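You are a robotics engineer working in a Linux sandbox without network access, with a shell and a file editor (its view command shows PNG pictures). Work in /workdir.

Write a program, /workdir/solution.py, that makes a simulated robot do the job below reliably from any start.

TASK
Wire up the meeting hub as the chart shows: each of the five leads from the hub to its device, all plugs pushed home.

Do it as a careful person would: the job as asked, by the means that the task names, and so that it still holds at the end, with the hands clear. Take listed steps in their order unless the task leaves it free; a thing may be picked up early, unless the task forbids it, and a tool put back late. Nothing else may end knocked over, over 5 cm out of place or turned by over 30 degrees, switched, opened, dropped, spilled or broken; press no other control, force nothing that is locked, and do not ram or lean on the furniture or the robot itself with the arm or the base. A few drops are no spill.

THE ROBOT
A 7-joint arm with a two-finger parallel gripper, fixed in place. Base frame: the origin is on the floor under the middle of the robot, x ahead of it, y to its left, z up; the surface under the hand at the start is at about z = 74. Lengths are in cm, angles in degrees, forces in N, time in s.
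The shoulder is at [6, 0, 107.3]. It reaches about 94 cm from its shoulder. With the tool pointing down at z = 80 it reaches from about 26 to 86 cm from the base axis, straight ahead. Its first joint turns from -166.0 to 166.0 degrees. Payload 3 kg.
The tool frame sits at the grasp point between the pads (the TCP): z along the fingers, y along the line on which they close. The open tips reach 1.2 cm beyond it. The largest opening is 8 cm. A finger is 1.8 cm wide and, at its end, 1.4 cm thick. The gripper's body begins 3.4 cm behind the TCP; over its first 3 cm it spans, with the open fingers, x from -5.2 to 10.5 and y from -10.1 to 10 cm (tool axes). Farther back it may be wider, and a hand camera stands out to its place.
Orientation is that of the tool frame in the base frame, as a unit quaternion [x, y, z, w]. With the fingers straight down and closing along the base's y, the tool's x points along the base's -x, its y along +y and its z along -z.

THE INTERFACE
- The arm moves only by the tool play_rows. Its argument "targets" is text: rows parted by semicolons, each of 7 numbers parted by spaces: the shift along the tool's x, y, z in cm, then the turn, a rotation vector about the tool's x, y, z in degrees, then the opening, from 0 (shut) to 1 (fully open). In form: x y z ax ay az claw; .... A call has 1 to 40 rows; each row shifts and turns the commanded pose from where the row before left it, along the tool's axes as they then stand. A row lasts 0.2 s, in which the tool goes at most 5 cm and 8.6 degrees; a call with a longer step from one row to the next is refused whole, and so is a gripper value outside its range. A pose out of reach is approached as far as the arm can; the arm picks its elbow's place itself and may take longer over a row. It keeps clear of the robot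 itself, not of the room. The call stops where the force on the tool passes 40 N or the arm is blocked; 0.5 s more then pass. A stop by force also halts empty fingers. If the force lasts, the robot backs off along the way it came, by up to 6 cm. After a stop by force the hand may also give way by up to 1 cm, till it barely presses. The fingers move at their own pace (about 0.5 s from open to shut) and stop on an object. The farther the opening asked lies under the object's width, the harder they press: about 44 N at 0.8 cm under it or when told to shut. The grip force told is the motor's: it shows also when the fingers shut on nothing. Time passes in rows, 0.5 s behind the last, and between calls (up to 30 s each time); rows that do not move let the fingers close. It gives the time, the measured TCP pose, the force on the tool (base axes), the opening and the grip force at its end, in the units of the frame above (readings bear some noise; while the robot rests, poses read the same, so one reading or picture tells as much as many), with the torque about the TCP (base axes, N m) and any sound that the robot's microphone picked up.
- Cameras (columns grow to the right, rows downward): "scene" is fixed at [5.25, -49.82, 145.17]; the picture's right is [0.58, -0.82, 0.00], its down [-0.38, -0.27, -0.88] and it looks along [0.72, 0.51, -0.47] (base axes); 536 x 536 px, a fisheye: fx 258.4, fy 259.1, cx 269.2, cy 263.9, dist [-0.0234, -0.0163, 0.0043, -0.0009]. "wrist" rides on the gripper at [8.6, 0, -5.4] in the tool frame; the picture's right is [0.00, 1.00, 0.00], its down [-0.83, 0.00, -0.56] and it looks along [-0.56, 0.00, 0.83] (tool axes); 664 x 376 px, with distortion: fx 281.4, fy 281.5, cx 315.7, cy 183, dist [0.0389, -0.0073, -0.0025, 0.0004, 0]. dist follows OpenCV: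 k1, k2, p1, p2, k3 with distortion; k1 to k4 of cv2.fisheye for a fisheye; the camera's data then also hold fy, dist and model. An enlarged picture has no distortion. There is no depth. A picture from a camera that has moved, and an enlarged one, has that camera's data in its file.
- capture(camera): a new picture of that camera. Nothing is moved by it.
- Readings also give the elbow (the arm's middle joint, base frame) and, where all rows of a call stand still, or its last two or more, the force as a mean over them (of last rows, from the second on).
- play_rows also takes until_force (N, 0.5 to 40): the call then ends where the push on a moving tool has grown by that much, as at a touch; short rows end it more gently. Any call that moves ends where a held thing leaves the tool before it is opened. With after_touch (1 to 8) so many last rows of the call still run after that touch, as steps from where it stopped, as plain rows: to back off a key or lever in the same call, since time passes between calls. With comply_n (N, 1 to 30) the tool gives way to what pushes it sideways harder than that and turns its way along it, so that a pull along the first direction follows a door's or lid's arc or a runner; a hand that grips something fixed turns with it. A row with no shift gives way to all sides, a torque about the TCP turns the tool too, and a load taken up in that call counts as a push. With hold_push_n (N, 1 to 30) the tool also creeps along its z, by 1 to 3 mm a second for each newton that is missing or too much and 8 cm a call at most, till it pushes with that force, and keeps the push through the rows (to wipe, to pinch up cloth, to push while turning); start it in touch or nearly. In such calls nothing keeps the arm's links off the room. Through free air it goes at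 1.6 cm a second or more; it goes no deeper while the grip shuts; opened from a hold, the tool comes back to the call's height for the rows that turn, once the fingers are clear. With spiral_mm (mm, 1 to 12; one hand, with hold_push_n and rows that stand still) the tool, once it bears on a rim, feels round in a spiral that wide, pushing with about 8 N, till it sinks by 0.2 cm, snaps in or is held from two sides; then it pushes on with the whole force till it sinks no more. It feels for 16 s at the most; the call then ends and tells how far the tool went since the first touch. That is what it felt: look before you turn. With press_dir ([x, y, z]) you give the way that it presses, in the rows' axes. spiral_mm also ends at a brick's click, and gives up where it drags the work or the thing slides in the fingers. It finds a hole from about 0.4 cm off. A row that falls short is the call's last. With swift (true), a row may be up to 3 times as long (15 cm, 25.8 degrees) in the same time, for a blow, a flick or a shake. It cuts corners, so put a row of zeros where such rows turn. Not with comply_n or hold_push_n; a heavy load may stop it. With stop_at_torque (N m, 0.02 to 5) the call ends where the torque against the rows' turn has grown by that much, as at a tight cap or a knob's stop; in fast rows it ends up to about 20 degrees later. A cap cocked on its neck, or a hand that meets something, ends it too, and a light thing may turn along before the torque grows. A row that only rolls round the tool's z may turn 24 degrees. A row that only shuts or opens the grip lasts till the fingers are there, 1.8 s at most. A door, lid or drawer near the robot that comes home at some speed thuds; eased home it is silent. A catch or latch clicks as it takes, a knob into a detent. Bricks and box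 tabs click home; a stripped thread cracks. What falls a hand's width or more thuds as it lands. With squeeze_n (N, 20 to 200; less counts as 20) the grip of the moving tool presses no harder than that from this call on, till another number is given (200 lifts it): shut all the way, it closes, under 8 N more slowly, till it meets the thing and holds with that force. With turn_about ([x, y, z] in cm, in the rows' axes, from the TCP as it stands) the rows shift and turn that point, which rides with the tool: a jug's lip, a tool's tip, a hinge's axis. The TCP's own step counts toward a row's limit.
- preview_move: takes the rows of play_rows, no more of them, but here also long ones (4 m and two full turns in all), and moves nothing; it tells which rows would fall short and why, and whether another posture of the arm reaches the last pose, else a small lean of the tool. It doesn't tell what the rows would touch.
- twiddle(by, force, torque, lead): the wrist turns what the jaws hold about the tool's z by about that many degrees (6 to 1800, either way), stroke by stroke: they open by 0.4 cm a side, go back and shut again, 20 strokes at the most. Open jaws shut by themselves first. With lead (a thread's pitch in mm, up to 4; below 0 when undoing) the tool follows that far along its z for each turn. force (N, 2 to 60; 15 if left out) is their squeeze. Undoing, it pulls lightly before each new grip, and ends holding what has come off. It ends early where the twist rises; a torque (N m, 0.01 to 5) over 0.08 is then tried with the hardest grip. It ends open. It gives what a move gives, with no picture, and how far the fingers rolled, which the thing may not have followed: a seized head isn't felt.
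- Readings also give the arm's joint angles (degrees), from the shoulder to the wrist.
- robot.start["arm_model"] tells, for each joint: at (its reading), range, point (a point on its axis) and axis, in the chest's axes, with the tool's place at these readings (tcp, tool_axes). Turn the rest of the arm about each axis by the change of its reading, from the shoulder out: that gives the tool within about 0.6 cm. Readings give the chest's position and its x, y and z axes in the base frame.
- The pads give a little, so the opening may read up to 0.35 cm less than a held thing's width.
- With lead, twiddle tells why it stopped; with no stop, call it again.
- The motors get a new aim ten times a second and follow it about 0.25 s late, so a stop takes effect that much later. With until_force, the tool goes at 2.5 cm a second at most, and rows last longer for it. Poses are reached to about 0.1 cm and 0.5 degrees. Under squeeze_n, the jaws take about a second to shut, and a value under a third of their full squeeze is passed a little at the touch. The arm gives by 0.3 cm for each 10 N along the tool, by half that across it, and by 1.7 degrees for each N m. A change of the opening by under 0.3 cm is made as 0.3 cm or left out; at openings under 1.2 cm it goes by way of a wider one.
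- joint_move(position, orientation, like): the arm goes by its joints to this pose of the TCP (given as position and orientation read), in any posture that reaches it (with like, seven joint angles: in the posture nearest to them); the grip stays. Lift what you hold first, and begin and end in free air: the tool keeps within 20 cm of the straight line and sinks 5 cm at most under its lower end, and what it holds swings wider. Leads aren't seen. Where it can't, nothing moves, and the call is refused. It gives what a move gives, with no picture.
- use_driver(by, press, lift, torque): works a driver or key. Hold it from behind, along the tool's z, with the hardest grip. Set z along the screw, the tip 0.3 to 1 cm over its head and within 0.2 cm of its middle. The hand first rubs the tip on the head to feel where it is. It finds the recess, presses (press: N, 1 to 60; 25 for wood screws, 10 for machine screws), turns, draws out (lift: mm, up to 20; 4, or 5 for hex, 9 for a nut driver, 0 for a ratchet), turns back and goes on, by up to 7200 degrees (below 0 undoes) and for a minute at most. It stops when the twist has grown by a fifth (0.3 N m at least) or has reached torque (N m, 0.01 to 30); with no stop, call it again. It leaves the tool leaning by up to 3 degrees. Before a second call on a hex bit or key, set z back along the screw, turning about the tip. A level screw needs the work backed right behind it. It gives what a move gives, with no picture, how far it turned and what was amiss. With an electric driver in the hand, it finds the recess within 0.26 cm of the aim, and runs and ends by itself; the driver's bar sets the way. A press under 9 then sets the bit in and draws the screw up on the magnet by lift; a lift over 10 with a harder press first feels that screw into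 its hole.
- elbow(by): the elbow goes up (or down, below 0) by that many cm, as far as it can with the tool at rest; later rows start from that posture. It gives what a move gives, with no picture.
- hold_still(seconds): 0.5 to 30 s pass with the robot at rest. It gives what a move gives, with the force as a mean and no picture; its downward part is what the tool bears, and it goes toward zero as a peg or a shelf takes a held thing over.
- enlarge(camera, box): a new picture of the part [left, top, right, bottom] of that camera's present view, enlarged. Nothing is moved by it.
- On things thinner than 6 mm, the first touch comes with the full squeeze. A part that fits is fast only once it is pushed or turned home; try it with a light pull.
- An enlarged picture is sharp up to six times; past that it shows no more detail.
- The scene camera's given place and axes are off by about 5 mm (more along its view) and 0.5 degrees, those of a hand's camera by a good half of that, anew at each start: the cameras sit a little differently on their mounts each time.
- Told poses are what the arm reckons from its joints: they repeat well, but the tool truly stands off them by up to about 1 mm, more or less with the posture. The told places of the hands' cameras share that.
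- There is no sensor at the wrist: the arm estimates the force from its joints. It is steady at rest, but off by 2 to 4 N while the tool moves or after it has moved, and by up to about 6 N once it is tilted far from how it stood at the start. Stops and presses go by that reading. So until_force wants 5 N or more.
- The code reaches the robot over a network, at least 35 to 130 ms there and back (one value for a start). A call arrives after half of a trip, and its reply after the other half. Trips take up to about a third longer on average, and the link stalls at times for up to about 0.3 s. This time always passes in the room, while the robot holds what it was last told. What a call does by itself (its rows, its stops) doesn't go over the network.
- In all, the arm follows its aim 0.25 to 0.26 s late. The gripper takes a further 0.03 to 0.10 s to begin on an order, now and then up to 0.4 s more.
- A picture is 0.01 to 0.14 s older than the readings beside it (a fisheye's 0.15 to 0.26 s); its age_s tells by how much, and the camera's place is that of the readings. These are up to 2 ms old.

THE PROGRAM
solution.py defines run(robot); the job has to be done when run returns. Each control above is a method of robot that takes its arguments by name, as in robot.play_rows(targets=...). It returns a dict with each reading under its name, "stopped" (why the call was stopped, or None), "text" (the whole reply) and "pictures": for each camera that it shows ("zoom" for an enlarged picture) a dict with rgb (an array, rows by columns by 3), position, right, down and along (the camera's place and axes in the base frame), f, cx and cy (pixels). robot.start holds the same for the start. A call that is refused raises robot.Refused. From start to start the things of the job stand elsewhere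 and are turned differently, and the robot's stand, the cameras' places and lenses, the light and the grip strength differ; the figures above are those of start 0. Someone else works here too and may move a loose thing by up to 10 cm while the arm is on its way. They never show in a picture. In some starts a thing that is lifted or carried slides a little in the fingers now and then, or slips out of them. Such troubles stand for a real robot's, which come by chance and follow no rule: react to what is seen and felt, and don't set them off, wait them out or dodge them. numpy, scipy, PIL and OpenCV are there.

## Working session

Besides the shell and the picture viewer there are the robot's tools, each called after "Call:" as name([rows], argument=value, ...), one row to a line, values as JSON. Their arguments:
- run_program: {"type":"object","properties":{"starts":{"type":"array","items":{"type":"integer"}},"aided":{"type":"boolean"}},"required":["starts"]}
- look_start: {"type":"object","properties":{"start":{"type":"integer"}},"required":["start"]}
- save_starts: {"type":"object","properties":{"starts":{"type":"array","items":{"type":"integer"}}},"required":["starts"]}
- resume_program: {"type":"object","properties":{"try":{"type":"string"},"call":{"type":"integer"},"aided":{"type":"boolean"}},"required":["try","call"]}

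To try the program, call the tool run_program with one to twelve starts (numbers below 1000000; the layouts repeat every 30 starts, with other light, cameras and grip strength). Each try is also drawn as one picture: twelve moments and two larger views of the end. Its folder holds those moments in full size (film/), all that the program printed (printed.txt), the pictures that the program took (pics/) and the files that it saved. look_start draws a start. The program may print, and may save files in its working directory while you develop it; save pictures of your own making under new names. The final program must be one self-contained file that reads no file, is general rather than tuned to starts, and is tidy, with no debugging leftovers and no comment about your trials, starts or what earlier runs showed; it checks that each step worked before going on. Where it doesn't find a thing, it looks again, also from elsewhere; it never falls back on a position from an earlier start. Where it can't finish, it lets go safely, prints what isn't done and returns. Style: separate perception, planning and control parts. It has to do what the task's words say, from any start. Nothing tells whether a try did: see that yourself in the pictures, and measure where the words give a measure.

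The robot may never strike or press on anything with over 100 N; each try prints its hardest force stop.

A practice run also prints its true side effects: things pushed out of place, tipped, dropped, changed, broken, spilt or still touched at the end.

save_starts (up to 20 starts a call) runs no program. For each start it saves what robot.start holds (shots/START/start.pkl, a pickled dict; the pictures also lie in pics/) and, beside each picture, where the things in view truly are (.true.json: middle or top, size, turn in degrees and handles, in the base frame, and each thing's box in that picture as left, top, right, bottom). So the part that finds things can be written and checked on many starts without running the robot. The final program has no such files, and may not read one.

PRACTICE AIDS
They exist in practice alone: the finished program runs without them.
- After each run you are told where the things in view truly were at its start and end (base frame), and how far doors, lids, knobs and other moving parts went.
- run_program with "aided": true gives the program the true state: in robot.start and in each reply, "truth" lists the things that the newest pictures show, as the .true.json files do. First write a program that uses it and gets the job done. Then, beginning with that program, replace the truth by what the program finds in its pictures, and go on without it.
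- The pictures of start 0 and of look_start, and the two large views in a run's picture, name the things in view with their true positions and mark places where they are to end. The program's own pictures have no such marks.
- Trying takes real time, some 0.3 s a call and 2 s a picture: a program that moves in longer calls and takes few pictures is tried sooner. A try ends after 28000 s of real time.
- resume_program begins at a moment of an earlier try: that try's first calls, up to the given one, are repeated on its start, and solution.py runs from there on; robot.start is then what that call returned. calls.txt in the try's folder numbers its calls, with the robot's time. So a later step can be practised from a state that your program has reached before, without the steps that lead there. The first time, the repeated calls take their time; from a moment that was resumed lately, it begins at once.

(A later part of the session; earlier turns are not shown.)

```bash
cd /workdir; cat src/g_job.py
```

```text
# ======================================================================================
# The job
# ======================================================================================

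class Job:
    """Looks, chooses a step and makes it, round after round, till all plugs are home."""

    MOST_ROUNDS = 60
    HOPELESS = 35       # no step is tried that costs more
    HOME_GAP = 0.3      # a plug that has not snapped in stands out by more

    def __init__(self, robot):
        self.arm = Arm(robot)
        self.sockets = []
        self.attempts = Counter()       # for each socket, how often its end was worked on
        self.setbacks = Counter()       # and how often that failed
        self.tried = []                 # the grasps made so far, each with its socket
        self.doubtful = set()           # sockets that a failed attempt may have left a plug in
        self.holding = None             # the grasp by which something is in the fingers
        self.table_z = 0.0              # where the fingers last felt the table

    def visit(self, pose):
        """Travel to a pose. Tells whether the hand got there."""
        try:
            self.arm.travel(pose)
        except Caught:
            raise
        except Trouble as trouble:
            note('visit', trouble)
            return False
        return True

    def visit_one_of(self, poses):
        if not any(map(self.visit, poses)):
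            raise Trouble("there is no way to look at a place")

    # ---- getting to know the bench

    def glimpse_row(self):
        """Look round from above till some socket plates are seen in a line."""
        arm, plates = self.arm, []
        first = np.clip(heading_of(arm.pose.at), 0, 50)
        for (radius, height, lean), swing in product(((44, 28, 12), (39, 30, 18), (54, 30, 5)),
                                                     (0, 35, -35, 70, -70)):
            ahead, left = direction(first + swing), direction(first + swing + 90)
            if not self.visit(Pose(radius * ahead + height * Z, hand_axes(first + swing, lean))):
                continue
            for side in (-35, 0, 35):
                middle = (radius + 22) * ahead + side * left + SOCKET_HEIGHT * Z
                plates += find_plates(arm.look(rectangle(middle, ahead, left, (32, 44))))
            row = line_up(plates)
            if len(row) >= len(LEADS):
                return row
        raise Trouble("the sockets were not found")

    def find_row(self):
        """Go along the row both ways till all sockets are seen; sets the bench frame."""
        arm, plates = self.arm, self.set_bench(self.glimpse_row())
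        for distance, lean in ((32, 8), (26, 15), (36, 0)):
            for outward in (Y, -Y):
                middle = 8 * outward + SOCKET_HEIGHT * Z
                while any((middle - plate.at) @ outward < 12 for plate in line_up(plates)):
                    if any(map(self.visit, lookouts(arm.camera_on_tool, middle, distance, lean))):
                        plates += find_plates(arm.look(rectangle(middle, Y, Z, (46, 14))))
                    middle = middle + 16 * outward
            row = line_up(plates)
            note('row', len(row), len(plates))
            if len(row) == 2 * len(LEADS):
                return self.set_bench(row)
        raise Trouble("not all ten sockets were found")

    def set_bench(self, plates):
        """Lay the bench frame along a row of plates. Gives them in the new frame."""
        places = np.array([p.at for p in plates])
        bench = Pose(places.mean(axis=0) - SOCKET_HEIGHT * Z, row_axes(places, plates[0].heading))
        self.arm.move_bench(bench)
        return [Pose(bench.local(place)) for place in places]

    def calibrate(self, hub):
        """Learn how the camera sits on the hand by seeing the hub's plates from many sides."""
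        arm, sightings, middle = self.arm, [], np.mean([p.at for p in hub], axis=0)
        for aside, *stance in ((0, 40, 10, 0, 0), (0, 32, 10, 0, 55), (14, 30, 5, 0, 0),
                               (0, 23, 20, -33, 0), (0, 20, 25, 0, 0), (0, 23, 20, 33, 0),
                               (-14, 30, 5, 0, 0), (0, 32, 10, 0, -55)):
            if not self.visit(viewpoint(arm.camera_on_tool, middle + aside * Y, *stance)):
                continue
            view = arm.look(rectangle(middle, Y, Z, (24, 5)))
            plates = [measure_plate(view, guess, 1.3) for guess in hub]
            sightings += [(view.camera, i, view.camera.local(plate.at))
                          for i, plate in enumerate(plates) if plate]
        if len(sightings) < 3 * len(hub):
            raise Trouble("the hub's sockets could not be measured")
        arm.mount, miss = calibrate_mount(sightings, [p.at for p in hub])
        note('mount', len(sightings), arm.mount.at.round(2), Rotation.from_matrix(arm.mount.axes).as_rotvec(degrees=True).round(2), round(miss, 3))
        if miss > 0.1:
            raise Trouble("the views of the hub don't agree")

    def study_socket(self, guess, on_hub, distance):
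        """Measure a socket, and read its kind and its label."""
        arm = self.arm
        for lean, heading in ((18, 0), (8, 15), (8, -15)):
            if not self.visit(viewpoint(arm.camera_on_tool, guess.at, distance, lean, heading)):
                continue
            view = arm.look(rectangle(guess.at + 0.6 * Z, Y, Z, (7.5, 5.5)))
            plate = measure_plate(view, guess, 1.3)
            label = socket_label(view, plate) if plate else None
            if label is not None:
                return Socket(plate, hole_kind(view, plate), label, on_hub)
        raise Trouble("a socket could not be made out")

    def read_chart(self):
        """Give each socket its lead, by the words at the two ends of the chart's lines. Tells
        whether they all matched a label."""
        arm = self.arm
        groups = [[s for s in self.sockets if s.on_hub == on_hub] for on_hub in (True, False)]
        words = [{colour: [] for colour in COLOURS} for _ in groups]
        middle = np.mean([s.plate.at[1] for s in groups[0]])
        for aside, height in ((0, 33), (14, 33), (-14, 33), (7, 27), (-7, 27), (28, 33), (-28, 33)):
            if not self.visit(Pose(np.array([-12, middle + aside, height]), hand_axes(0, 28))):
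                continue
            region = patch(np.array([14, middle + aside, 13]), -Y, -Z, (90, 32), 0.1)
            lines = chart_lines(arm.look(), region)
            if not lines:
                continue
            ends = np.concatenate(list(lines.values()))
            view = arm.look(np.vstack([ends + 14 * Y + 3 * Z, ends - 14 * Y - 3 * Z]))
            for colour, line in chart_lines(view, region).items():
                for seen, readings in zip(words, chart_labels(view, *line)):
                    seen[colour] += readings
            leads = [match_labels(seen, group) for seen, group in zip(words, groups)]
            note('chart', len(lines), [l and ''.join(c[0] for c in l) for l in leads])
            if all(leads):
                for socket, colour in zip(sum(groups, []), sum(leads, [])):
                    socket.colour = colour
                return True
        return False

    def learn_wiring(self):
        """Find the sockets, and the lead that belongs in each."""
        row = self.find_row()
        hub = hub_among(row)
        self.calibrate([row[i] for i in hub])
        for distance in (21, 19):
            sockets = [self.study_socket(plate, i in hub, distance) for i, plate in enumerate(row)]
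            row = self.set_bench([socket.plate for socket in sockets])
            self.sockets = [replace(socket, plate=plate) for socket, plate in zip(sockets, row)]
            note('bench', self.arm.bench.at.round(2), round(self.arm.bench.heading, 2), np.ptp([s.plate.at for s in self.sockets], axis=0).round(2))
            if self.read_chart():
                return
        raise Trouble("the chart could not be read")

    # ---- looking at the leads

    def survey(self, shift=0.0):
        """Map the table from a line of stations along the row."""
        arm = self.arm
        left, right = self.sockets[0].plate.at[1], self.sockets[-1].plate.at[1]
        table = TableMap(right - 22, left + 22,
                         [(s.colour, s.seat.at) for s in self.sockets if s.filled])
        stations = np.linspace(right + 3, left + 1, 5) + shift
        arm.grip(Arm.FULL_OPENING)
        for y in stations if arm.pose.at[1] < 0 else stations[::-1]:
            if any(map(self.visit, lookouts(arm.camera_on_tool, np.array([-10, y, 0]), 33, -12))):
                table.add(arm.look())
        return table

    def look_closely(self, table, end):
        """Look straight down on an end, and bring the map and the end up to date."""
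        arm, middle = self.arm, np.array([min(end.place[0] - 1, -6), end.place[1], 0])
        self.visit_one_of(lookouts(arm.camera_on_tool, middle + 11 * X, 37, -16))
        table.add(arm.look(rectangle(middle, X, Y, (15, 26))), overrule=True)
        near = [p for p in find_plugs(table, end.socket.colour, slack=0.25)
                if np.linalg.norm(p.at - end.place) < 3 and p.at[0] < -1.9]
        if near:
            plug = min(near, key=lambda p: np.linalg.norm(p.at - end.place))
            return replace(end, place=plug.at, plug=plug)
        return replace(end, plug=None)

    def gap_at(self, socket):
        """How far the plug stands out of a socket; None if there is none."""
        arm, seat = self.arm, socket.seat
        for aside in (0, 3):
            self.visit_one_of(lookouts(arm.camera_on_tool, seat.at + [9, aside, 0], 33, -16))
            view = arm.look(rectangle(seat.at, X, Y, (8, 7)))
            gap = gap_of_seated_plug(view, socket.colour, seat)
            if gap is not None:
                return gap
        return None

    # ---- taking and letting go

    def lower_fingers(self, grasp):
        """Bring the open fingers down; unless they are to stay above it, till they feel the
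        table."""
        arm = self.arm
        goal = grasp.pose.shifted(self.table_z * Z)
        arm.play([goal.shifted(0.4 * Z)], step=0.5, rest=1, until_force=7)
        if arm.pose.at[2] > goal.at[2] + 0.75:
            raise Trouble("the fingers came down on something")
        if grasp.gap:
            arm.play([goal], step=0.25, rest=1, until_force=7)
        elif arm.play([goal.shifted(-0.7 * Z)], step=0.12, until_force=6):
            self.table_z = float(np.clip(arm.pose.at[2] - grasp.pose.at[2] - 0.05, -0.4, 0.3))
        arm.aim = at_height(goal, arm.pose.at[2])

    def take(self, grasp, width, squeeze=200):
        """Lower the fingers round something and close them on it."""
        arm = self.arm
        arm.travel(at_height(grasp.pose, CARRY_HEIGHT), [grasp.pose, *grasp.onward])
        arm.grip(grasp.opening)
        self.lower_fingers(grasp)
        arm.grip(0, squeeze_n=squeeze)
        note('grip', arm.width, (arm.pose.at - grasp.pose.at).round(2), arm.force.round(1), arm.reading['joint angles'])
        if not width - 0.23 < arm.width < width + 0.1:
            raise Trouble(f"the fingers closed to {arm.width} cm, not on what was meant")
        self.holding = grasp

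    def pick_plug(self, end, grasp):
        """Take a plug and lift it. Gives its expected pose in the tool frame."""
        arm = self.arm
        self.take(grasp, end.socket.kind.width)
        ahead = (end.plug.at - arm.pose.at) @ end.plug.axes[:, 0]
        above = arm.pose.at[2] - self.table_z - finger_height(grasp.hold.lean)
        held = replace(grasp.hold, setback=ahead + BODY_LENGTH / 2).plug_in_tool(end.socket.kind)
        arm.move(*way_out(arm.aim, grasp.slide_back), step=1.0, until_force=arm.CORD_PULL)
        return held @ Pose(-above * Z)

    def rise(self, height=CARRY_HEIGHT + 1):
        """Go up, and away from the sockets. If a cord holds the hand back, follow its pull, so
        that it goes slack and falls off."""
        arm = self.arm
        for _ in range(6):
            clear = arm.aim.shifted(1.8 * Z)
            top = at_height(clear_of_row(clear, 1.0), max(height, clear.at[2]))
            if not arm.play([clear, top], rest=1, until_force=arm.CORD_PULL):
                return
            arm.play([arm.aim.shifted(0.5 * Z)], rest=1)
            note('SNAG', arm.pose.at.round(1), arm.force.round(1))
            pull = direction(heading_of(arm.force + 2 * X))
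            arm.play([clear_of_row(arm.aim.shifted(3 * pull))], until_force=arm.CORD_PULL)

    def release(self):
        arm = self.arm
        arm.aim = arm.pose
        arm.grip(max(arm.width + 0.9, 1.5))
        self.holding = None

    def put_down(self, table, socket, spot=None):
        """Lay a socket's plug on a spot, else on free table nearby; if its cord catches, as near
        as it gets."""
        arm, grasp = self.arm, self.holding
        arm.aim = arm.pose
        height = finger_height(grasp.hold.lean) + grasp.gap + self.table_z
        if arm.pose.at[2] > height + 0.8:
            if spot is None:
                spot, _ = free_spots(table, self.sockets, socket, arm.pose.at)[0]
            down = Pose(spot + height * Z, hand_axes(0, grasp.hold.lean))
            with suppress(Trouble):
                arm.move(at_height(clear_of_row(arm.aim, 2.5), CARRY_HEIGHT),
                         until_force=arm.CORD_PULL)
                arm.carry(down)
                arm.travel(at_height(down, CARRY_HEIGHT), [down])
            arm.play([at_height(arm.pose, height)], step=0.25, until_force=7)
        self.release()

    # ---- plugging in

    def measure_held(self, socket, held, views):
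        """Where the plug now sits in the fingers."""
        arm = self.arm
        if arm.width < socket.kind.width - 0.4:
            raise Trouble("the plug slipped out of the fingers")
        found = find_held_plug([replace(view, camera=arm.camera_on_tool) for view in views],
                               socket.colour, held)
        if found is None:
            raise Trouble("the plug is not seen as it should sit in the fingers")
        note('held', held.local(found.at).round(2), Rotation.from_matrix(held.axes.T @ found.axes).as_rotvec(degrees=True).round(1), arm.width)
        if abs(lean_for(found) - self.holding.hold.lean) > 10:
            raise Trouble("the plug sits askew in the fingers")
        return found

    def sight(self, socket, held):
        """Bring the plug beside its socket and measure both; the plug is seen before and after
        the hand tips forward, against two backgrounds. Gives the plate and the held plug."""
        arm, round_plug, plate = self.arm, held.place(2.0 * plug_corners(socket.kind)), None
        taken = [s.plate.at[1] - socket.plate.at[1] for s in self.sockets if s.filled]
        side = -np.sign(min([*taken, 12 * np.sign(socket.plate.at[1])], key=abs))
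        for aside in (5.8 * side, -5.8 * side):
            beside = tool_pose_to_seat(socket.seat, held).shifted([-4.5, aside, 3.5])
            arm.carry(beside)
            views = [arm.look(arm.pose.place(round_plug))]
            arm.travel(beside, way_in(socket, tool_pose_to_seat(socket.seat, held)))
            views.append(arm.look(arm.pose.place(round_plug)))
            plate = measure_plate(arm.look(rectangle(socket.plate.at, Y, Z, (5, 4))),
                                  socket.plate, 0.7, depth_doubt=0.1)
            note('plate', plate and (plate.at - socket.plate.at).round(2), arm.reading['joint angles'])
            if plate:
                break
        return plate or socket.plate, self.measure_held(socket, held, views)

    def enter(self, socket, home):
        """Bring the tip into the hole; if it meets the rim, feel round for the hole."""
        arm, tip = self.arm, socket.kind.tip
        *approach, before, _ = way_in(socket, home)
        arm.move(*approach, until_force=arm.CORD_PULL)
        arm.settle(before)
        arm.sounds.clear()
        stopped = arm.play([arm.aim.shifted(home.at - before.at)], step=0.3, until_force=8)
        note('in', (arm.pose.at - home.at).round(2), arm.force.round(1), arm.sounds, arm.reading['joint angles'])
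        if stopped and home.at[0] - arm.pose.at[0] > (tip + 0.5) / 2:
            arm.play([], rest=2, hold_push_n=12, spiral_mm=4,
                     press_dir=list(map(float, X @ arm.aim.axes)))
            arm.aim = arm.pose
            note('spiral', (arm.pose.at - home.at).round(2), arm.force.round(1), [l for l in arm.reading['text'].splitlines() if 'sank' in l or 'felt' in l or 'spiral' in l])

    def push(self):
        """Push on in ever smaller steps till the plug snaps in. Tells whether it did."""
        arm = self.arm
        for _ in range(9):
            push = -arm.force[0]
            if push > 30 or (arm.sounds and push > 12):
                break
            if arm.play([arm.aim.shifted(np.clip((33 - push) / 45, 0.12, 0.45) * X)], step=0.25,
                        rest=1):
                break
            note('push', arm.pose.at[0].round(2), arm.force.round(1), arm.sounds)
        arm.play([arm.aim.shifted(-0.8 * (arm.aim.at[0] - arm.pose.at[0]) * X)], rest=1)
        return any("snap" in sound for sound in arm.sounds)

    def plug_in(self, end, grasp):
        """Take an end's plug and push it home."""
        arm, socket = self.arm, end.socket
        held = self.pick_plug(end, grasp)
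        for _ in range(3):
            plate, held = self.sight(socket, held)
            home = home_pose(replace(socket, plate=plate), held)
            if home is None:
                raise Trouble("the plug is held too short for this socket")
            self.doubtful.add(socket)
            self.enter(socket, home)
            if self.push():
                self.doubtful.discard(socket)
                socket.filled = True
                self.release()
                return
            arm.move(arm.pose.shifted(-3.5 * X), step=0.5)
            self.rise()
        raise Trouble("the plug did not go home")

    def press_home(self, socket, gap):
        """Take a plug that stands out of its socket and push it home."""
        self.take(seated_grasp(socket, gap), socket.kind.width)
        self.arm.sounds.clear()
        self.push()
        self.release()
        self.rise()

    def check(self, socket):
        """See whether a socket's plug is home; one that stands out is pushed in."""
        gap = self.gap_at(socket)
        if gap is not None and gap > self.HOME_GAP:
            self.press_home(socket, gap)
            gap = self.gap_at(socket)
        socket.filled = gap is not None and gap <= self.HOME_GAP
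        if gap is None or socket.filled:
            self.doubtful.discard(socket)

    # ---- freeing a plug that can't be taken as it lies

    def move_plug(self, table, end, grasp):
        """Take a plug and lay it on free table."""
        self.pick_plug(end, grasp)
        self.put_down(table, end.socket, end.detour)

    def drag_clear(self, grasp):
        """Pinch the cord behind a plug and draw the plug onto free table."""
        arm = self.arm
        self.take(grasp, CORD_WIDTH, squeeze=20)
        stopped = arm.play([arm.aim.shifted(1.3 * Z), grasp.goal.shifted(1.3 * Z),
                            grasp.goal.shifted(0.6 * Z)], step=0.5, until_force=arm.CORD_PULL)
        self.release()
        back = direction(heading_of(grasp.pose.at - grasp.goal.at))
        arm.play([clear_of_row(arm.aim.shifted(1.5 * back + Z))], until_force=arm.CORD_PULL)
        if stopped:
            raise Caught("the cord could not be drawn all the way")

    def unplug(self, table, socket, grasp):
        """Take a plug out again whose lead hems another in, and lay it on free table."""
        self.take(grasp, socket.kind.width)
        socket.filled = False
        self.doubtful.add(socket)
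        self.arm.move(self.arm.aim.shifted(-grasp.slide_back * X), step=0.3)
        self.put_down(table, socket)
        self.attempts.clear()
        self.setbacks = Counter({socket: 2})

    # ---- the order of things

    def effort(self, table, end, ends):
        """How ill it suits to deal with an end now. Those go first that lie in the way of others,
        lie so near to the row that they must be drawn out, must not roll over, or belong to a
        lead that is already stretched across the table."""
        grasps = plug_grasps(table, end, end.socket.holds)
        if grasps:
            cost = grasps[0].cost + 5 * sum(burial(end, other) for other in ends)
        else:
            cost = (-1 if end.place[0] > -6 else 5) + 2 * self.attempts[end.socket]
        begun = any(s.filled for s in self.sockets if s.colour == end.socket.colour)
        return (cost + 2.5 * self.setbacks[end.socket] - (end.socket.kind is not JACK)
                - 2 * max(burial(other, end) for other in ends)
                + end.journey / (-25 if begun else 25))

    def choose_end(self, table, ends):
        """The end to deal with next."""
        tangle = Tangle(table, self.sockets, ends)
        options = [(self.effort(table, end, ends) + tangle.plugging_cost(end), end) for end in ends]
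        for end in ends:
            grasps = plug_grasps(table, end, MOVING_HOLDS)
            way = grasps and tangle.uncrossing(
                end, free_spots(table, self.sockets, end.socket, end.place))
            if way:
                options.append((grasps[0].cost + way[1] + 4 * self.attempts[end.socket],
                                replace(end, detour=way[0])))
        note('tangle', ' '.join('%s<%s%s' % (a[0], b[0], ''.join('+' if s > 0 else '-' for s in p)) for (a, b), p in tangle.passes.items() if p), '|', ' '.join('%s%s%s %.1f' % (e.socket.colour[0], 'DH'[e.socket.on_hub], '' if e.detour is None else e.detour[:2].round(), c) for c, e in sorted(options, key=lambda o: o[0])))
        return min(options, key=lambda option: option[0])[1]

    def misgiving(self, socket, grasp):
        """A cost for taking hold of a lead where that has not helped before."""
        radius = 1.0 if grasp.hold else 3.0
        return sum(5 * np.exp(-np.sum((grasp.pose.at - earlier.pose.at) ** 2) / radius ** 2)
                   for owner, earlier in self.tried if owner is socket)

    def choose_step(self, table, end, ends):
        """The best thing to do for an end, and its grasp."""
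        deadlock = min(max(burial(end, other) for other in ends),
                       max(burial(other, end) for other in ends)) / self.attempts[end.socket]
        holds = end.socket.holds if end.detour is None else ()
        drags = cord_drags(table, self.sockets, end, self.arm.linkage.chest.at)
        ways = [(partial(self.plug_in, end), 4 * deadlock, plug_grasps(table, end, holds)),
                (partial(self.move_plug, table, end), 3, plug_grasps(table, end, MOVING_HOLDS)),
                (self.drag_clear, 3, drags)]
        ways += [(partial(self.unplug, table, s), 14 + unplugging_cost(table, end, s),
                  [seated_grasp(s)]) for s in self.sockets if s.filled]
        options = [(cost + grasp.cost + self.misgiving(end.socket, grasp), step, grasp)
                   for step, cost, grasps in ways for grasp in grasps]
        out_of_reach = Counter()
        for cost, step, grasp in sorted(options, key=lambda option: option[0]):
            if cost < self.HOPELESS and out_of_reach[grasp.hold] < (4 if grasp.hold else 20):
                if self.arm.can_reach(at_height(grasp.pose, CARRY_HEIGHT),
                                      [grasp.pose, *grasp.onward]):
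                    note('step', getattr(step, 'func', step).__name__, '%.1f %.1f open %.1f gap %.1f back %d' % (cost, grasp.cost, grasp.opening, grasp.gap, grasp.slide_back), grasp.hold, grasp.pose.at.round(1), grasp.goal and grasp.goal.at.round(1), sum(out_of_reach.values()))
                    return step, grasp
                out_of_reach[grasp.hold] += 1
        raise Trouble("neither its plug nor its cord can be taken")

    def work_on(self, table, end, ends):
        """Plug an end in, or else free it."""
        socket = end.socket
        self.attempts[socket] += 1
        try:
            end = self.look_closely(table, end)
            note('END', end.socket, end.place.round(1), end.plug and round(end.plug.heading), ''.join('01'[s.filled] for s in self.sockets))
            step, grasp = self.choose_step(table, end, ends)
            self.tried.append((socket, grasp))
            step(grasp)
            self.rise()
        except Trouble as trouble:
            print(f"Trouble with {socket}: {trouble}")
            note('TROUBLE', trouble)
            self.setbacks[socket] += 1
            if self.holding and self.holding.hold and self.arm.width > CORD_WIDTH:
                self.put_down(table, socket)
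            self.stand_clear()

    def play_round(self):
        """Deal with one loose end. Tells whether all plugs were seen to be home."""
        last_look = all(s.filled for s in self.sockets)
        for socket in self.sockets:
            if last_look or socket in self.doubtful:
                self.check(socket)
        if all(s.filled for s in self.sockets):
            return last_look
        for shift in (0, 8, -8):
            table = self.survey(shift)
            ends = loose_ends(table, self.sockets)
            if ends:
                self.work_on(table, self.choose_end(table, ends), ends)
                return False
        self.doubtful = set(self.sockets)
        raise Trouble("no loose end is in sight")

    def wire_up(self):
        failures_in_a_row = 0
        for _ in range(self.MOST_ROUNDS):
            try:
                if self.play_round():
                    return
                failures_in_a_row = 0
            except Trouble as trouble:
                print(f"Trouble: {trouble}")
                note('TROUBLE', trouble)
                self.stand_clear()
                failures_in_a_row += 1
                if failures_in_a_row > 3:
                    return

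    def stand_clear(self):
        """Let go, and rise so high that no cord can hang on the hand."""
        self.release()
        self.rise(ROW_HEIGHT + 5)


def run(robot):
    job = Job(robot)
    try:
        job.learn_wiring()
        job.wire_up()
        job.stand_clear()
    except Trouble as trouble:
        print(f"Stopped: {trouble}")
    undone = [str(socket) for socket in job.sockets if not socket.filled]
    if not any(socket.colour for socket in job.sockets):
        print("Not done: no lead is plugged in.")
    else:
        print(f"Not done: {', '.join(undone)}." if undone else "All ten plugs are home.")
```

```bash
cd /workdir; sed -n 300,360p src/e_plan.py; cat src/d_leads.py
```

```text
def plug_grasps(table, end, holds):
    """Ways to take an end's plug by one of some holds, the best first."""
    if end.plug is None:
        return []
    plug, colour, width = end.plug, end.socket.colour, end.socket.kind.width
    own, others = table.leads[colour], table.others(colour)
    in_line = np.abs(plug.local(table.points)[..., 1]) < width / 2 + 0.3
    cords = np.float32(others | (own & ~in_line))
    hanging = cords * table.hanging
    bodies = np.float32(morphed(own | others, cv2.MORPH_OPEN, 5) & ~in_line)
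    lying_over = cords_across(table, plug, colour)
    covered, grasps = len(lying_over) > 8, []
    slide_back = 5.5 - lying_over.min() if covered else 1.0
    for hold, twist, (margin, tightness) in product(holds, (0, -8, 8, -16, 16, -24, 24),
                                                    ((0.8, 0.0), (0.55, 0.1), (0.35, 0.5))):
        rear, front = finger_span(hold.lean, 1.1)
        along, heading = BODY_LENGTH / 2 - hold.setback, wrapped(plug.heading + twist)
        if np.sum((lying_over > along + rear - 0.1) & (lying_over < along + front + 0.1)) > 4:
            continue
        foot = Pose(plug.place([along, 0, 0]) * [1, 1, 0], turn(Z, heading))
        half = (width / 2 + margin) / np.cos(np.radians(twist)) + abs(twist) / 45
        swept = foot.place(mirrored(area((rear - 0.2, front + 0.2),
                                         (width / 2, half + FINGER_THICKNESS + 0.15))))
        gap = CORD_WIDTH if table.read(cords, swept).sum() > 2 else 0.0
        pose = Pose(foot.at + Z * (finger_height(hold.lean) + gap), hand_axes(heading, hold.lean))
        if (abs(heading) < 115 and intrusion(pose) < -0.5 and table.read(bodies, swept).sum() < 2
                and not meets_seated_lead(table, hanging, foot, hold.lean, half)):
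            cost = (hold.cost + abs(twist) / 16 + tightness + 2.0 * (gap > 0) + 1.0 * covered
                    + max(abs(heading) - 60, 0) / 40)
            grasps.append(Grasp(pose, 2 * half, cost, gap, slide_back, hold))
    return sorted(grasps, key=lambda grasp: grasp.cost)


def seated_grasp(socket, standing_out=0.0):
    """The way to take a plug that is in its socket."""
    hold = socket.holds[0]
    pose = tool_pose_to_seat(socket.seat, hold.plug_in_tool(socket.kind))
    return Grasp(pose.shifted(-standing_out * X), socket.kind.width + 1.1, gap=CORD_WIDTH,
                 slide_back=socket.kind.tip + 2, hold=hold)


def at_height(pose, height):
    return Pose(np.r_[pose.at[:2], height], pose.axes)


def clear_of_row(pose, room=0.5):
    return pose.shifted(-max(intrusion(pose) + room, 0) * X)


def upright(pose):
    """Where the hand carries a plug from or to a pose: upright, which leaves the wrist most
    room, and well before the row."""
    return clear_of_row(Pose(np.array([max(pose.at[0], -15), pose.at[1], CARRY_HEIGHT + 0.8]),
                             hand_axes(0, 0)), 4.0)


def way_out(pose, slide_back):
    """Waypoints that draw a held plug out from whatever lies near its tip, and lift it."""
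    raised = pose.shifted(0.7 * Z + 0.5 * direction(pose.heading))
    drawn = clear_of_row(raised.shifted(slide_back * direction(pose.heading)))


# ======================================================================================
# Perception: leads and plugs
# ======================================================================================

def sort_colours(rgb, seen):
    """Masks of the bare table and of each lead's colour in a picture of the table top.

    Colours are taken relative to the table round about, which cancels shadows and colour cast.
    """
    rgb = rgb.astype(np.float32) + 1
    relative = rgb / np.median(rgb[seen], axis=0).astype(np.float32)
    light = relative.mean(axis=2)
    bare = seen & (np.ptp(relative, axis=2) < 0.22 * light) & (light > 0.4) & (light < 1.7)
    weight = cv2.blur(bare.astype(np.float32), (41, 41)) + 1e-3
    relative /= ((cv2.blur(light * bare, (41, 41)) + 1e-3) / weight)[..., None]
    hue, chroma, peak = hue_of(relative), np.ptp(relative, axis=2), relative.max(axis=2)
    white = (relative.min(axis=2) > 1.15) & (peak > 1.6) & (chroma < 0.55 * peak)
    warm = ~white & (chroma > 0.65) & (chroma > 0.45 * peak)
    masks = {"red": warm & (hue > -20) & (hue <= 13),
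             "orange": warm & (hue > 13) & (hue <= 30),
             "yellow": warm & (hue > 30) & (hue <= 60),
             "green": (chroma > 0.27) & (hue > 80) & (hue < 150),
             "white": white}
    return bare, {colour: mask & seen for colour, mask in masks.items()}


def without_specks(mask, least_cells):
    _, labels, stats, _ = cv2.connectedComponentsWithStats(mask.astype(np.uint8))
    return mask & (stats[:, cv2.CC_STAT_AREA] >= least_cells)[labels]


def disc(radius):
    return cv2.getStructuringElement(cv2.MORPH_ELLIPSE, (2 * radius + 1, 2 * radius + 1))


def morphed(mask, operation, radius):
    return cv2.morphologyEx(mask.astype(np.uint8), operation, disc(radius)).astype(bool)


def without_glints(masks):
    """The leads' masks, with small spots of another colour given to the lead they lie on."""
    solid = {colour: without_specks(mask, 80) for colour, mask in masks.items()}
    spots = np.any([masks[colour] & ~solid[colour] for colour in masks], axis=0)
    glints = {colour: spots & morphed(solid[colour], cv2.MORPH_CLOSE, 6) for colour in masks}
    anywhere = np.any(list(glints.values()), axis=0)
    return {colour: (mask & ~anywhere) | glints[colour] for colour, mask in masks.items()}


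def beside_fingers(view, points):
    """Which points the open fingers don't hide."""
    q = view.camera.local(points)
    return (q[..., 1] < 0.24 * q[..., 2]) | (np.abs(q[..., 0]) < 0.3 * q[..., 2])


class TableMap:
    """The table before the sockets as seen from above, with a mask for each lead."""

    STEP = 0.1
    HEIGHT = 0.5        # of the plane that the pictures are laid on
    OVERHANG = 12.0     # so far from a seated plug, its cord hangs higher than a loose plug

    def __init__(self, right, left, seats, depth=33.0):
        """`seats` are the colours and places of the plugs that sit in sockets."""
        self.low, self.seats = np.array([-depth, right]), seats
        xs, ys = np.arange(-depth, -0.15, self.STEP), np.arange(right, left, self.STEP)
        self.points = np.stack(np.meshgrid(xs, ys, [self.HEIGHT], indexing="ij"), -1)[:, :, 0]
        shape = self.points.shape[:2]
        self.aside = np.full(shape, np.inf)     # how far from the side each cell was seen
        self.bare, self.table = np.zeros(shape, bool), np.zeros(shape, bool)
        self.leads = {colour: np.zeros(shape, bool) for colour in COLOURS}
        self.hanging = np.zeros(shape, bool)    # the leads where they are above the table

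    def add(self, view, overrule=False):
        """Take what a view shows more squarely than those before it, or all that it shows."""
        seen = view.sees(self.points) & beside_fingers(view, self.points)
        aside = np.abs(self.points[..., 1] - view.camera.at[1])
        better = seen & (overrule | (aside < self.aside))
        if not better.any():
            return
        bare, masks = sort_colours(view.sample(view.rgb, self.points), seen)
        self.aside[better], self.bare[better] = aside[better], bare[better]
        cells = np.argwhere(without_specks(morphed(self.bare, cv2.MORPH_OPEN, 3), 400))
        if len(cells):
            self.table = cv2.fillConvexPoly(np.zeros(seen.shape, np.uint8), cv2.convexHull(
                cells[:, ::-1].astype(np.int32)), 1).astype(bool)
        for colour, mask in without_glints(masks).items():
            self.leads[colour][better] = without_specks(mask & self.table, 12)[better]
        self.hanging[:] = False
        for colour, seat in self.seats:
            self.hanging |= self._hanging_from(colour, seat)

    def _hanging_from(self, colour, seat):
        apart = np.hypot(self.points[..., 0] - seat[0], self.points[..., 1] - seat[1])
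        lead = self.leads[colour] & (apart < self.OVERHANG)
        _, labels = cv2.connectedComponents(
            np.uint8(morphed(lead, cv2.MORPH_DILATE, 8) | (apart < 1)))
        return lead & (labels == labels.flat[np.argmin(apart)])

    def others(self, colour):
        return np.any([mask for name, mask in self.leads.items() if name != colour], axis=0)

    def uppermost(self, colours, place):
        """Of two leads that cross at a place, the one on top: it is seen there in one piece."""
        around = patch(place, X, Y, (1.7, 1.7), self.STEP)

        def largest_piece(colour):
            mask = np.uint8(self.read(self.leads[colour], around) > 0.5) & disc(8)
            return cv2.connectedComponentsWithStats(mask)[2][1:, cv2.CC_STAT_AREA].max(initial=0)

        return max(colours, key=largest_piece)

    def read(self, layer, points):
        """A layer's values at points; zero outside the map."""
        cells = (np.asarray(points)[..., :2] - self.low) / self.STEP
        return ndimage.map_coordinates(np.asarray(layer, np.float32), np.moveaxis(cells, -1, 0),
                                       order=1)


def area(along, across, step=0.15):
    """Points that fill a level rectangle, given by its two ranges."""
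    xs, ys = (np.linspace(a, b, int(round((b - a) / step)) + 1) for a, b in (along, across))
    return np.stack(np.meshgrid(xs, ys, [0.0]), -1).reshape(-1, 3)


def mirrored(points):
    return np.vstack([points, points * [1, -1, 1]])


def plug_template(kind, slack):
    """Points round the middle of a plug's body, and what its colour counts at each."""
    half, side = BODY_LENGTH / 2, kind.width / 2
    parts = [(area((-half + 0.1, half - 0.1), (-side + 0.1, side - 0.1), 0.25), 1.0),
             (mirrored(area((-half, half), (side + slack / 2, side + slack / 2 + 0.3), 0.3)), -0.6),
             (area((half + slack, half + slack + 0.9), (-side, side), 0.3), -0.6),
             (mirrored(area((-half - slack - 0.5, -half - slack), (0.6, side + 0.1), 0.2)), -0.15),
             (area((-half - 2.0, -half - 0.4), (0, 0), 0.2), 0.2)]
    return (np.vstack([points for points, _ in parts]),
            np.concatenate([np.full(len(points), w / len(points)) for points, w in parts]))


def find_plugs(table, colour, slack):
    """Poses of the plugs of one colour, the clearest first. A plug's pose lies in the middle of
    its body, with x toward the tip. `slack` allows for the slant of the pictures."""
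    kind, own, others = LEADS[colour], table.leads[colour], table.others(colour)
    points, weights = plug_template(kind, slack)
    covered = others & morphed(own, cv2.MORPH_CLOSE, 5)
    layer = cv2.GaussianBlur(np.float32(own | covered), (0, 0), 1.0)
    thick = cv2.blur(layer, (11, 11)) > 0.72

    def scores(places, heading):
        return table.read(layer, places[..., None, :] + points @ turn(Z, heading).T) @ weights

    places, headings, plugs = table.points[::2, ::2][thick[::2, ::2]], np.arange(0, 360, 10), []
    rough = np.array([scores(places, heading) for heading in headings])
    while len(plugs) < 3 and rough.size and rough.max() > 0.6:
        row, column = np.unravel_index(np.argmax(rough), rough.shape)
        start = np.r_[places[column, :2], headings[row]]
        best = minimize(lambda n: -scores(np.r_[n[:2], 0], n[2]), start, method="Nelder-Mead",
                        options={"initial_simplex": start + np.diag([0.2, 0.2, 5, 0])[:, :3],
                                 "xatol": 0.02, "fatol": 1e-3})
        if -best.fun > 0.78:
            plugs.append(Pose(np.r_[best.x[:2], kind.height / 2], turn(Z, best.x[2])))
        for tried, radius in ((start, 0.5), (best.x, 1.3)):
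            rough[:, np.linalg.norm(places[:, :2] - tried[:2], axis=1) < radius] = 0
    return [plug for i, plug in enumerate(plugs)
            if not any(np.all(np.abs(p.local(plug.at)[:2]) < (3, 1)) for p in plugs[:i])]


class Cord:
    """Follows one lead on a map: straight on at crossings, under other leads, over short gaps."""

    STRIDE = 0.25

    def __init__(self, table, colour):
        self.table, self.mask = table, without_specks(table.leads[colour], 40)
        self.own, others = (np.minimum(cv2.GaussianBlur(np.float32(mask), (0, 0), 2.0) / 0.7, 1)
                            for mask in (self.mask, table.others(colour)))
        self.likely = np.maximum(self.own, 0.5 * others)

    def follow(self, place, heading):
        """Points along the lead, from a place on it onward."""
        kinks, bends = np.reshape(np.meshgrid(range(-24, 25, 6), range(-28, 29, 4)), (2, -1, 1))
        turns = kinks + bends * self.STRIDE * np.arange(14)
        way = [place * [1, 1, 0]]
        for _ in range(130):
            angles = np.radians(heading + turns)
            arcs = way[-1] + self.STRIDE * np.cumsum(
                np.stack([np.cos(angles), np.sin(angles), 0 * angles], axis=-1), axis=1)
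            best = np.argmax(self.table.read(self.likely, arcs).mean(axis=1, keepdims=True)
                             - np.abs(kinks) / 250 - np.abs(bends) / 200)
            if self.table.read(self.own, arcs[best, 1:]).max() < 0.5:
                break
            way.append(arcs[best, 1])
            heading += turns[best, 1]
        return np.array(way)

    def strands(self):
        """The separate stretches of the lead, each from end to end."""
        cells, strands = self.table.points[::2, ::2][self.mask[::2, ::2]] * [1, 1, 0], []
        while len(cells):
            around = cells[np.linalg.norm(cells - cells[0], axis=1) < 1.3]
            middle = around.mean(axis=0)
            heading = heading_of(np.linalg.svd(around - middle)[2][0])
            way = np.vstack([self.follow(middle, heading + 180)[:0:-1],
                             self.follow(middle, heading)])
            covered = KDTree(np.vstack([way, cells[0]])).query(cells)[0] < 1.3
            if covered.sum() > 45:
                strands.append(way)
            cells = cells[~covered]
        return strands

    def tips(self):
        """The places where the lead ends or is lost from sight."""
        strands, tips = self.strands(), []
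        for way in strands:
            for tip in way[[0, -1]]:
                passed = [point for other in strands if other is not way for point in other[8:-8]]
                if all(np.linalg.norm(tip - point) > 1.5 for point in passed + tips):
                    tips.append(tip)
        return tips

    def way_from(self, place, plug=None):
        """Points along the lead from a plug, or from the part nearest to `place`, onward."""
        if plug:
            return self.follow(place, plug.heading + 180)
        way = min(self.strands(), key=lambda s: KDTree(s).query(place)[0], default=place[None])
        nearest = KDTree(way).query(place)[1]
        return max(way[nearest:], way[nearest::-1], key=len)


def plug_corners(kind):
    """Points on the rounded corners of a plug's body, in the plug's own axes."""
    radius = 0.24
    signs = np.array([[x, y, z] for x in (-1, 1) for y in (-1, 1) for z in (-1, 1)])
    ball = np.array([turn(Z, a) @ turn(Y, -b) @ X for a, b in product((0, 30, 60, 90), repeat=2)])
    core = np.array([BODY_LENGTH, kind.width, kind.height]) / 2 - radius
    return (signs[:, None] * (core + radius * ball)).reshape(-1, 3)


def colour_image(view, colour):
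    """An image that is bright where a view shows one lead's colour."""
    red, green, blue = np.moveaxis(cv2.GaussianBlur(np.float32(view.rgb), (0, 0), 0.8), 2, 0)
    if colour == "white":
        return np.sqrt(np.minimum(red, blue))
    lead = green - (red + blue) / 2 if colour == "green" else red - blue
    return 100 * np.maximum(lead, 0) / (red + green + blue + 35)


def fit_plug(view, image, kind, guess, spread):
    """Fit a plug's body to its outline. `spread` tells how far it may be from `guess`, in
    shifts along and turns about its own axes. Gives the pose and the share of outline found."""
    corners, pixels_per_cm = plug_corners(kind), view.focal[0] / view.camera.local(guess.at)[2]

    def outline(numbers):
        pixels = view.project((guess @ small_pose(numbers)).place(corners))
        ring = ConvexHull(pixels).vertices
        ring = np.r_[ring, ring[0]]
        sides = np.diff(pixels[ring], axis=0)
        run = np.r_[0, np.cumsum(np.linalg.norm(sides, axis=1))]
        stations = np.linspace(0, run[-1], 120, endpoint=False)
        rim = np.column_stack([np.interp(stations, run, corners[ring, k]) for k in range(3)])

        def points(trial):
            return (guess @ small_pose(trial)).place(rim)

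        tangents = sides[np.searchsorted(run, stations, side="right") - 1]
        return points, outward_normals(tangents, view.project(points(numbers)))

    numbers, share = fit_outline(view, image, outline, np.zeros(6), np.array(spread),
                                 np.maximum(np.array([0.18, 0.08, 0.04]) * pixels_per_cm, 3))
    return guess @ small_pose(numbers), share


def find_held_plug(views, colour, guess):
    """The pose of a plug between the fingers, which may have slid from `guess`; None if it isn't
    there. The views differ only in what is behind the plug, so what they share is the plug."""
    image, best = np.min([colour_image(view, colour) for view in views], axis=0), (None, 0.37)
    for slides in (product((0, -0.2, 0.2), (0,)),
                   product((0, -0.4, 0.4, -0.7), (0, -5, 5, -10, 10))):
        for up, pitch in slides:
            plug, share = fit_plug(views[0], image, LEADS[colour],
                                   guess @ small_pose([0, 0, up, 0, pitch, 0]),
                                   [0.04, 0.2, 0.2, 0.7, 1.0, 0.7])
            score = share - 0.008 * abs(lean_for(plug) - lean_for(guess))
            best = max(best, (plug, score), key=lambda fit: fit[1])
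        if best[1] > 0.52:
            break
    note('fit', round(best[1], 2))
    return best[0]


def gap_of_seated_plug(view, colour, seat):
    """How far a plug stands out of its socket, seen from above; None if no plug is there."""
    image, kind = colour_image(view, colour), LEADS[colour]
    fits = [fit_plug(view, image, kind, seat.shifted(-out * X), [0.4, 0.3, 0.05, 0.5, 0.5, 1.0])
            for out in np.arange(0, kind.tip, 0.3)]
    plug, share = max(fits, key=lambda fit: fit[1])
    top = patch(plug.at + kind.height / 2 * Z, X, Y, (BODY_LENGTH, 3 * kind.width), 0.1)
    left, middle, right = (np.median(part) for part in np.array_split(view.sample(image, top), 3))
    note('seated', colour, seat.local(plug.at).round(2), round(share, 2), np.round([left, middle, right], 1))
    if share > 0.5 and middle > 1.2 * max(left, right) + 1:
        return -float(seat.local(plug.at)[0])
    return None
```

```bash
cd /workdir; cat src/a_head.py src/f_control.py
```

```text
"""Wire up the meeting hub as its chart shows.

Lengths are in cm, angles in degrees, forces in N. Once the row of sockets has been found, all
poses are in the bench frame: x into the sockets (0 on their faces), y to the left, z up from
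the table top.

Parts: geometry, perception, planning, control, and the job that ties them together.
"""
from collections import Counter, defaultdict
from contextlib import suppress
from dataclasses import dataclass, field, replace
from functools import partial
from itertools import combinations, product

import cv2
import numpy as np
from scipy import ndimage
from scipy.optimize import least_squares, linear_sum_assignment, minimize
from scipy.spatial import ConvexHull, KDTree
from scipy.spatial.transform import Rotation


@dataclass(frozen=True)
class PlugKind:
    width: float
    height: float
    tip: float          # length of the metal tip
    hole: tuple         # width and height of the socket's hole


JACK = PlugKind(1.2, 1.2, 1.4, (0.47, 0.47))
USB = PlugKind(1.7, 1.0, 0.9, (1.32, 0.57))
NETWORK = PlugKind(1.5, 1.3, 1.3, (1.29, 0.90))
LEADS = {"red": JACK, "orange": JACK, "green": JACK, "white": USB, "yellow": NETWORK}
COLOURS = list(LEADS)

BODY_LENGTH = 3.0       # a plug's moulded body
CORD_WIDTH = 0.45
PLATE = (2.8, 2.0)      # the light plate round a socket
SOCKET_HEIGHT = 3.2     # above the table
TABLE_Z = 74.0          # in the base frame, roughly

X, Y, Z = np.eye(3)


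class Trouble(Exception):
    """A step did not work."""


class Caught(Trouble):
    """A force stopped the hand."""


# ======================================================================================
# Geometry
# ======================================================================================

def turn(axis, degrees):
    return Rotation.from_rotvec(np.radians(degrees) * np.asarray(axis, float)).as_matrix()


def direction(heading):
    return turn(Z, heading) @ X


def heading_of(vector):
    return float(np.degrees(np.arctan2(vector[1], vector[0])))


def wrapped(degrees):
    return (degrees + 180.0) % 360.0 - 180.0


def squared(axes):
    """The rotation matrix nearest to three axes that are told with few digits."""
    return Rotation.from_matrix(np.transpose(axes)).as_matrix()


def hand_axes(heading, lean):
    """Tool axes with the fingers down, tipped forward by `lean`, the camera behind them."""
    return turn(Z, heading) @ turn(Y, -lean) @ np.diag([-1.0, 1.0, -1.0])


@dataclass(frozen=True)
class Pose:
    at: np.ndarray = field(default_factory=lambda: np.zeros(3))
    axes: np.ndarray = field(default_factory=lambda: np.eye(3))

    def __matmul__(self, other):
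        return Pose(self.place(other.at), self.axes @ other.axes)

    def inverse(self):
        return Pose(-self.axes.T @ self.at, self.axes.T)

    def place(self, points):
        """Points given in this pose's own axes, in its parent frame."""
        return np.asarray(points, float) @ self.axes.T + self.at

    def local(self, points):
        return (np.asarray(points, float) - self.at) @ self.axes

    def shifted(self, by):
        return Pose(self.at + np.asarray(by, float), self.axes)

    def toward(self, other, share):
        spin = Rotation.from_matrix(self.axes.T @ other.axes).as_rotvec()
        return Pose(self.at + share * (other.at - self.at),
                    self.axes @ Rotation.from_rotvec(share * spin).as_matrix())

    @property
    def heading(self):
        return heading_of(self.axes[:, 0])


def small_pose(numbers):
    """A pose from three shifts and a rotation vector in degrees."""
    return Pose(np.array(numbers[:3], float),
                Rotation.from_rotvec(numbers[3:6], degrees=True).as_matrix())


@dataclass
class View:
    """A picture with its camera; the camera's axes are right, down and along."""
    rgb: np.ndarray
    camera: Pose
    focal: np.ndarray
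    centre: np.ndarray
    distortion: np.ndarray

    @staticmethod
    def of(picture):
        return View(np.asarray(picture["rgb"]),
                    Pose(np.array(picture["position"], float),
                         squared([picture["right"], picture["down"], picture["along"]])),
                    np.array([picture["f"], picture.get("fy", picture["f"])], float),
                    np.array([picture["cx"], picture["cy"]], float) - 0.5,
                    np.array(picture.get("dist", np.zeros(5)), float))

    @property
    def grey(self):
        return self.rgb.astype(np.float32).mean(axis=2)

    def project(self, points):
        """Pixels of points; those beside or behind the camera land far outside the picture."""
        q = self.camera.local(points)
        depth = np.maximum(q[..., 2], 1e-3)
        x, y = np.clip(q[..., 0] / depth, -1.8, 1.8), np.clip(q[..., 1] / depth, -1.8, 1.8)
        k1, k2, p1, p2, k3 = self.distortion
        r2 = x * x + y * y
        gain = 1 + r2 * (k1 + r2 * (k2 + r2 * k3))
        bent = np.stack([x * gain + 2 * p1 * x * y + p2 * (r2 + 2 * x * x),
                         y * gain + 2 * p2 * x * y + p1 * (r2 + 2 * y * y)], axis=-1)
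        return np.where(q[..., 2:] > 1e-3, bent * self.focal + self.centre, -1e4)

    def sees(self, points, margin=2):
        pixels, size = self.project(points), np.array(self.rgb.shape[1::-1])
        return np.all((pixels >= margin) & (pixels <= size - 1 - margin), axis=-1)

    def rays(self, pixels):
        matrix = np.array([[self.focal[0], 0, self.centre[0]], [0, self.focal[1], self.centre[1]],
                           [0, 0, 1]])
        flat = cv2.undistortPoints(np.asarray(pixels, float).reshape(-1, 1, 2), matrix,
                                   self.distortion).reshape(-1, 2)
        return np.column_stack([flat, np.ones(len(flat))]) @ self.camera.axes.T

    def hit(self, pixels, point, normal):
        """Where the pixels' rays meet a plane."""
        rays = self.rays(pixels)
        reach = (np.asarray(point) - self.camera.at) @ normal / (rays @ normal)
        return self.camera.at + rays * reach[:, None]

    def sample(self, image, points):
        """Values of an image of this view at a two-dimensional array of points."""
        return sample_pixels(image, self.project(points))


def sample_pixels(image, pixels):
    pixels = pixels.astype(np.float32)
    return cv2.remap(image, pixels[..., 0], pixels[..., 1], cv2.INTER_LINEAR,
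                     borderMode=cv2.BORDER_REPLICATE)


def patch(centre, right, down, size, step):
    """A grid of points on a rectangle, laid out like a picture's pixels."""
    across, along = (np.arange(-s / 2 + step / 2, s / 2, step) for s in size)
    return centre + across[None, :, None] * right + along[:, None, None] * down


def rectangle(centre, right, down, size):
    signs = np.array([[-1, -1], [1, -1], [1, 1], [-1, 1]]) * np.array(size) / 2
    return centre + signs[:, :1] * right + signs[:, 1:] * down


# ======================================================================================
# Control
# ======================================================================================

class Arm:
    """Moves the robot and takes its pictures, in the bench frame."""

    FULL_OPENING = 8.0
    ROW_TURN = 7.5
    ROWS_A_CALL = 40
    CORD_PULL = 8

    def __init__(self, robot):
        self.robot = robot
        self.reading = robot.start
        self.bench = Pose()             # the bench frame in the base frame
        self.mount = Pose()             # the true camera in the told camera's axes
        self.aim = self.pose            # the commanded pose
        self.opening = self.width       # the commanded opening
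        self.sounds = []
        self.linkage = Linkage(robot.start)
        self.lens = View.of(robot.start["pictures"]["wrist"])
        self.told_camera = self.pose.inverse() @ self.lens.camera
        self.move_bench(Pose(TABLE_Z * Z))

    @property
    def pose(self):
        return self.bench.inverse() @ Pose(
            np.array(self.reading["position"], float),
            Rotation.from_quat(self.reading["orientation"]).as_matrix())

    @property
    def joints(self):
        return np.array(self.reading["joint angles"], float)

    @property
    def width(self):
        return float(self.reading["gripper_width"])

    @property
    def force(self):
        return np.array(self.reading["wrist_force"], float) @ self.bench.axes

    @property
    def camera_on_tool(self):
        return self.told_camera @ self.mount

    def move_bench(self, pose):
        """Make `pose`, given in the present bench frame, the new bench frame."""
        self.bench, self.aim = self.bench @ pose, pose.inverse() @ self.aim
        self.linkage.chest = pose.inverse() @ self.linkage.chest

    def look(self, at=None):
        """A picture from the hand camera; enlarged on the points `at` if there are any."""
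        if at is None:
            picture = self._call("capture", camera="wrist")["pictures"]["wrist"]
        else:
            pixels = replace(self.lens, camera=self.pose @ self.camera_on_tool).project(at)
            size = np.array(self.lens.rgb.shape[1::-1])
            low = np.clip(pixels.min(axis=0), 0, size - 40)
            high = np.clip(pixels.max(axis=0), low + 40, size)
            picture = self._call("enlarge", camera="wrist",
                                 box=[int(v) for v in (*low, *high)])["pictures"]["zoom"]
        view = View.of(picture)
        return replace(view, camera=self.bench.inverse() @ view.camera @ self.mount)

    def _rows(self, way, step):
        rows, pose = [], self.aim
        for goal in way:
            spin = Rotation.from_matrix(pose.axes.T @ goal.axes).as_rotvec(degrees=True)
            count = max(1, int(np.ceil(max(np.linalg.norm(goal.at - pose.at) / step,
                                           np.linalg.norm(spin) / self.ROW_TURN))))
            shift = (goal.at - pose.at) / count
            for _ in range(count):
                rows.append([*(shift @ pose.axes), *(spin / count)])
                pose = pose @ small_pose(rows[-1])
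        return rows, pose

    def _text(self, rows):
        claw = float(np.clip(self.opening / self.FULL_OPENING, 0, 1))
        return "; ".join(" ".join(f"{v:.4f}" for v in (*row, claw)) for row in rows)

    def _call(self, control, **arguments):
        try:
            return getattr(self.robot, control)(**arguments)
        except self.robot.Refused as refusal:
            raise Trouble(f"{control} was refused: {refusal}") from refusal

    def _drive(self, control, **arguments):
        self.reading = self._call(control, **arguments)
        self.sounds += [line for line in self.reading["text"].splitlines()
                        if line.startswith("heard")]

    def play(self, way, step=4.0, rest=0, **options):
        """Go through poses, `step` cm a row, then `rest` rows. Tells why it stopped, or None."""
        rows, end = self._rows(way, step)
        rows += [[0.0] * 6] * rest
        for first in range(0, len(rows), self.ROWS_A_CALL):
            self._drive("play_rows", targets=self._text(rows[first:first + self.ROWS_A_CALL]),
                        **options)
            if self.reading["stopped"]:
                self.aim = self.pose
                return self.reading["stopped"]
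        self.aim = end
        return None

    def _arrive(self, goal):
        stopped = self.reading["stopped"]
        if stopped or np.linalg.norm(self.pose.at - goal.at) > 0.8:
            self.aim = self.pose
            why = stopped.split(";")[0] if stopped else "a pose was not reached"
            raise (Caught if "force" in why else Trouble)(why)
        self.aim = goal

    def move(self, *way, step=4.0, rest=1, **options):
        """Go straight through poses in free air; raises Trouble if the last isn't reached."""
        self.play(way, step, rest, **options)
        self._arrive(way[-1])

    def can_reach(self, goal, onward=()):
        return self.linkage.route(self.joints, goal, onward) is not None

    def travel(self, goal, onward=()):
        """Go by the joints to a pose in free air, from which the way `onward` is to be open."""
        route = self.linkage.route(self.joints, goal, onward)
        if route is None:
            raise Trouble("a place is out of reach")
        for joints in route:
            aim = goal if joints is route[-1] else self.linkage.pose(joints)
            pose = self.bench @ aim
            try:
                self._drive("joint_move", position=pose.at.tolist(), like=joints.tolist(),
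                            orientation=Rotation.from_matrix(pose.axes).as_quat().tolist())
            except Trouble:
                note('refused', joints.round())
                self.play([aim], rest=1, until_force=self.CORD_PULL)
            self._arrive(aim)

    def carry(self, goal):
        """Take a plug along the row till it is before a pose, slowly enough to stop when its
        cord catches."""
        self.travel(upright(self.aim))
        self.move(upright(goal), until_force=self.CORD_PULL)

    def settle(self, goal):
        """Go to a pose nearby and take out what the servos leave."""
        self.move(goal, step=1.5)
        for _ in range(2):
            miss = goal.at - self.pose.at
            if np.linalg.norm(miss) < 0.07:
                break
            self.move(self.aim.shifted(0.8 * miss))

    def grip(self, opening, **options):
        self.opening = opening
        self.play([], rest=3, **options)
```

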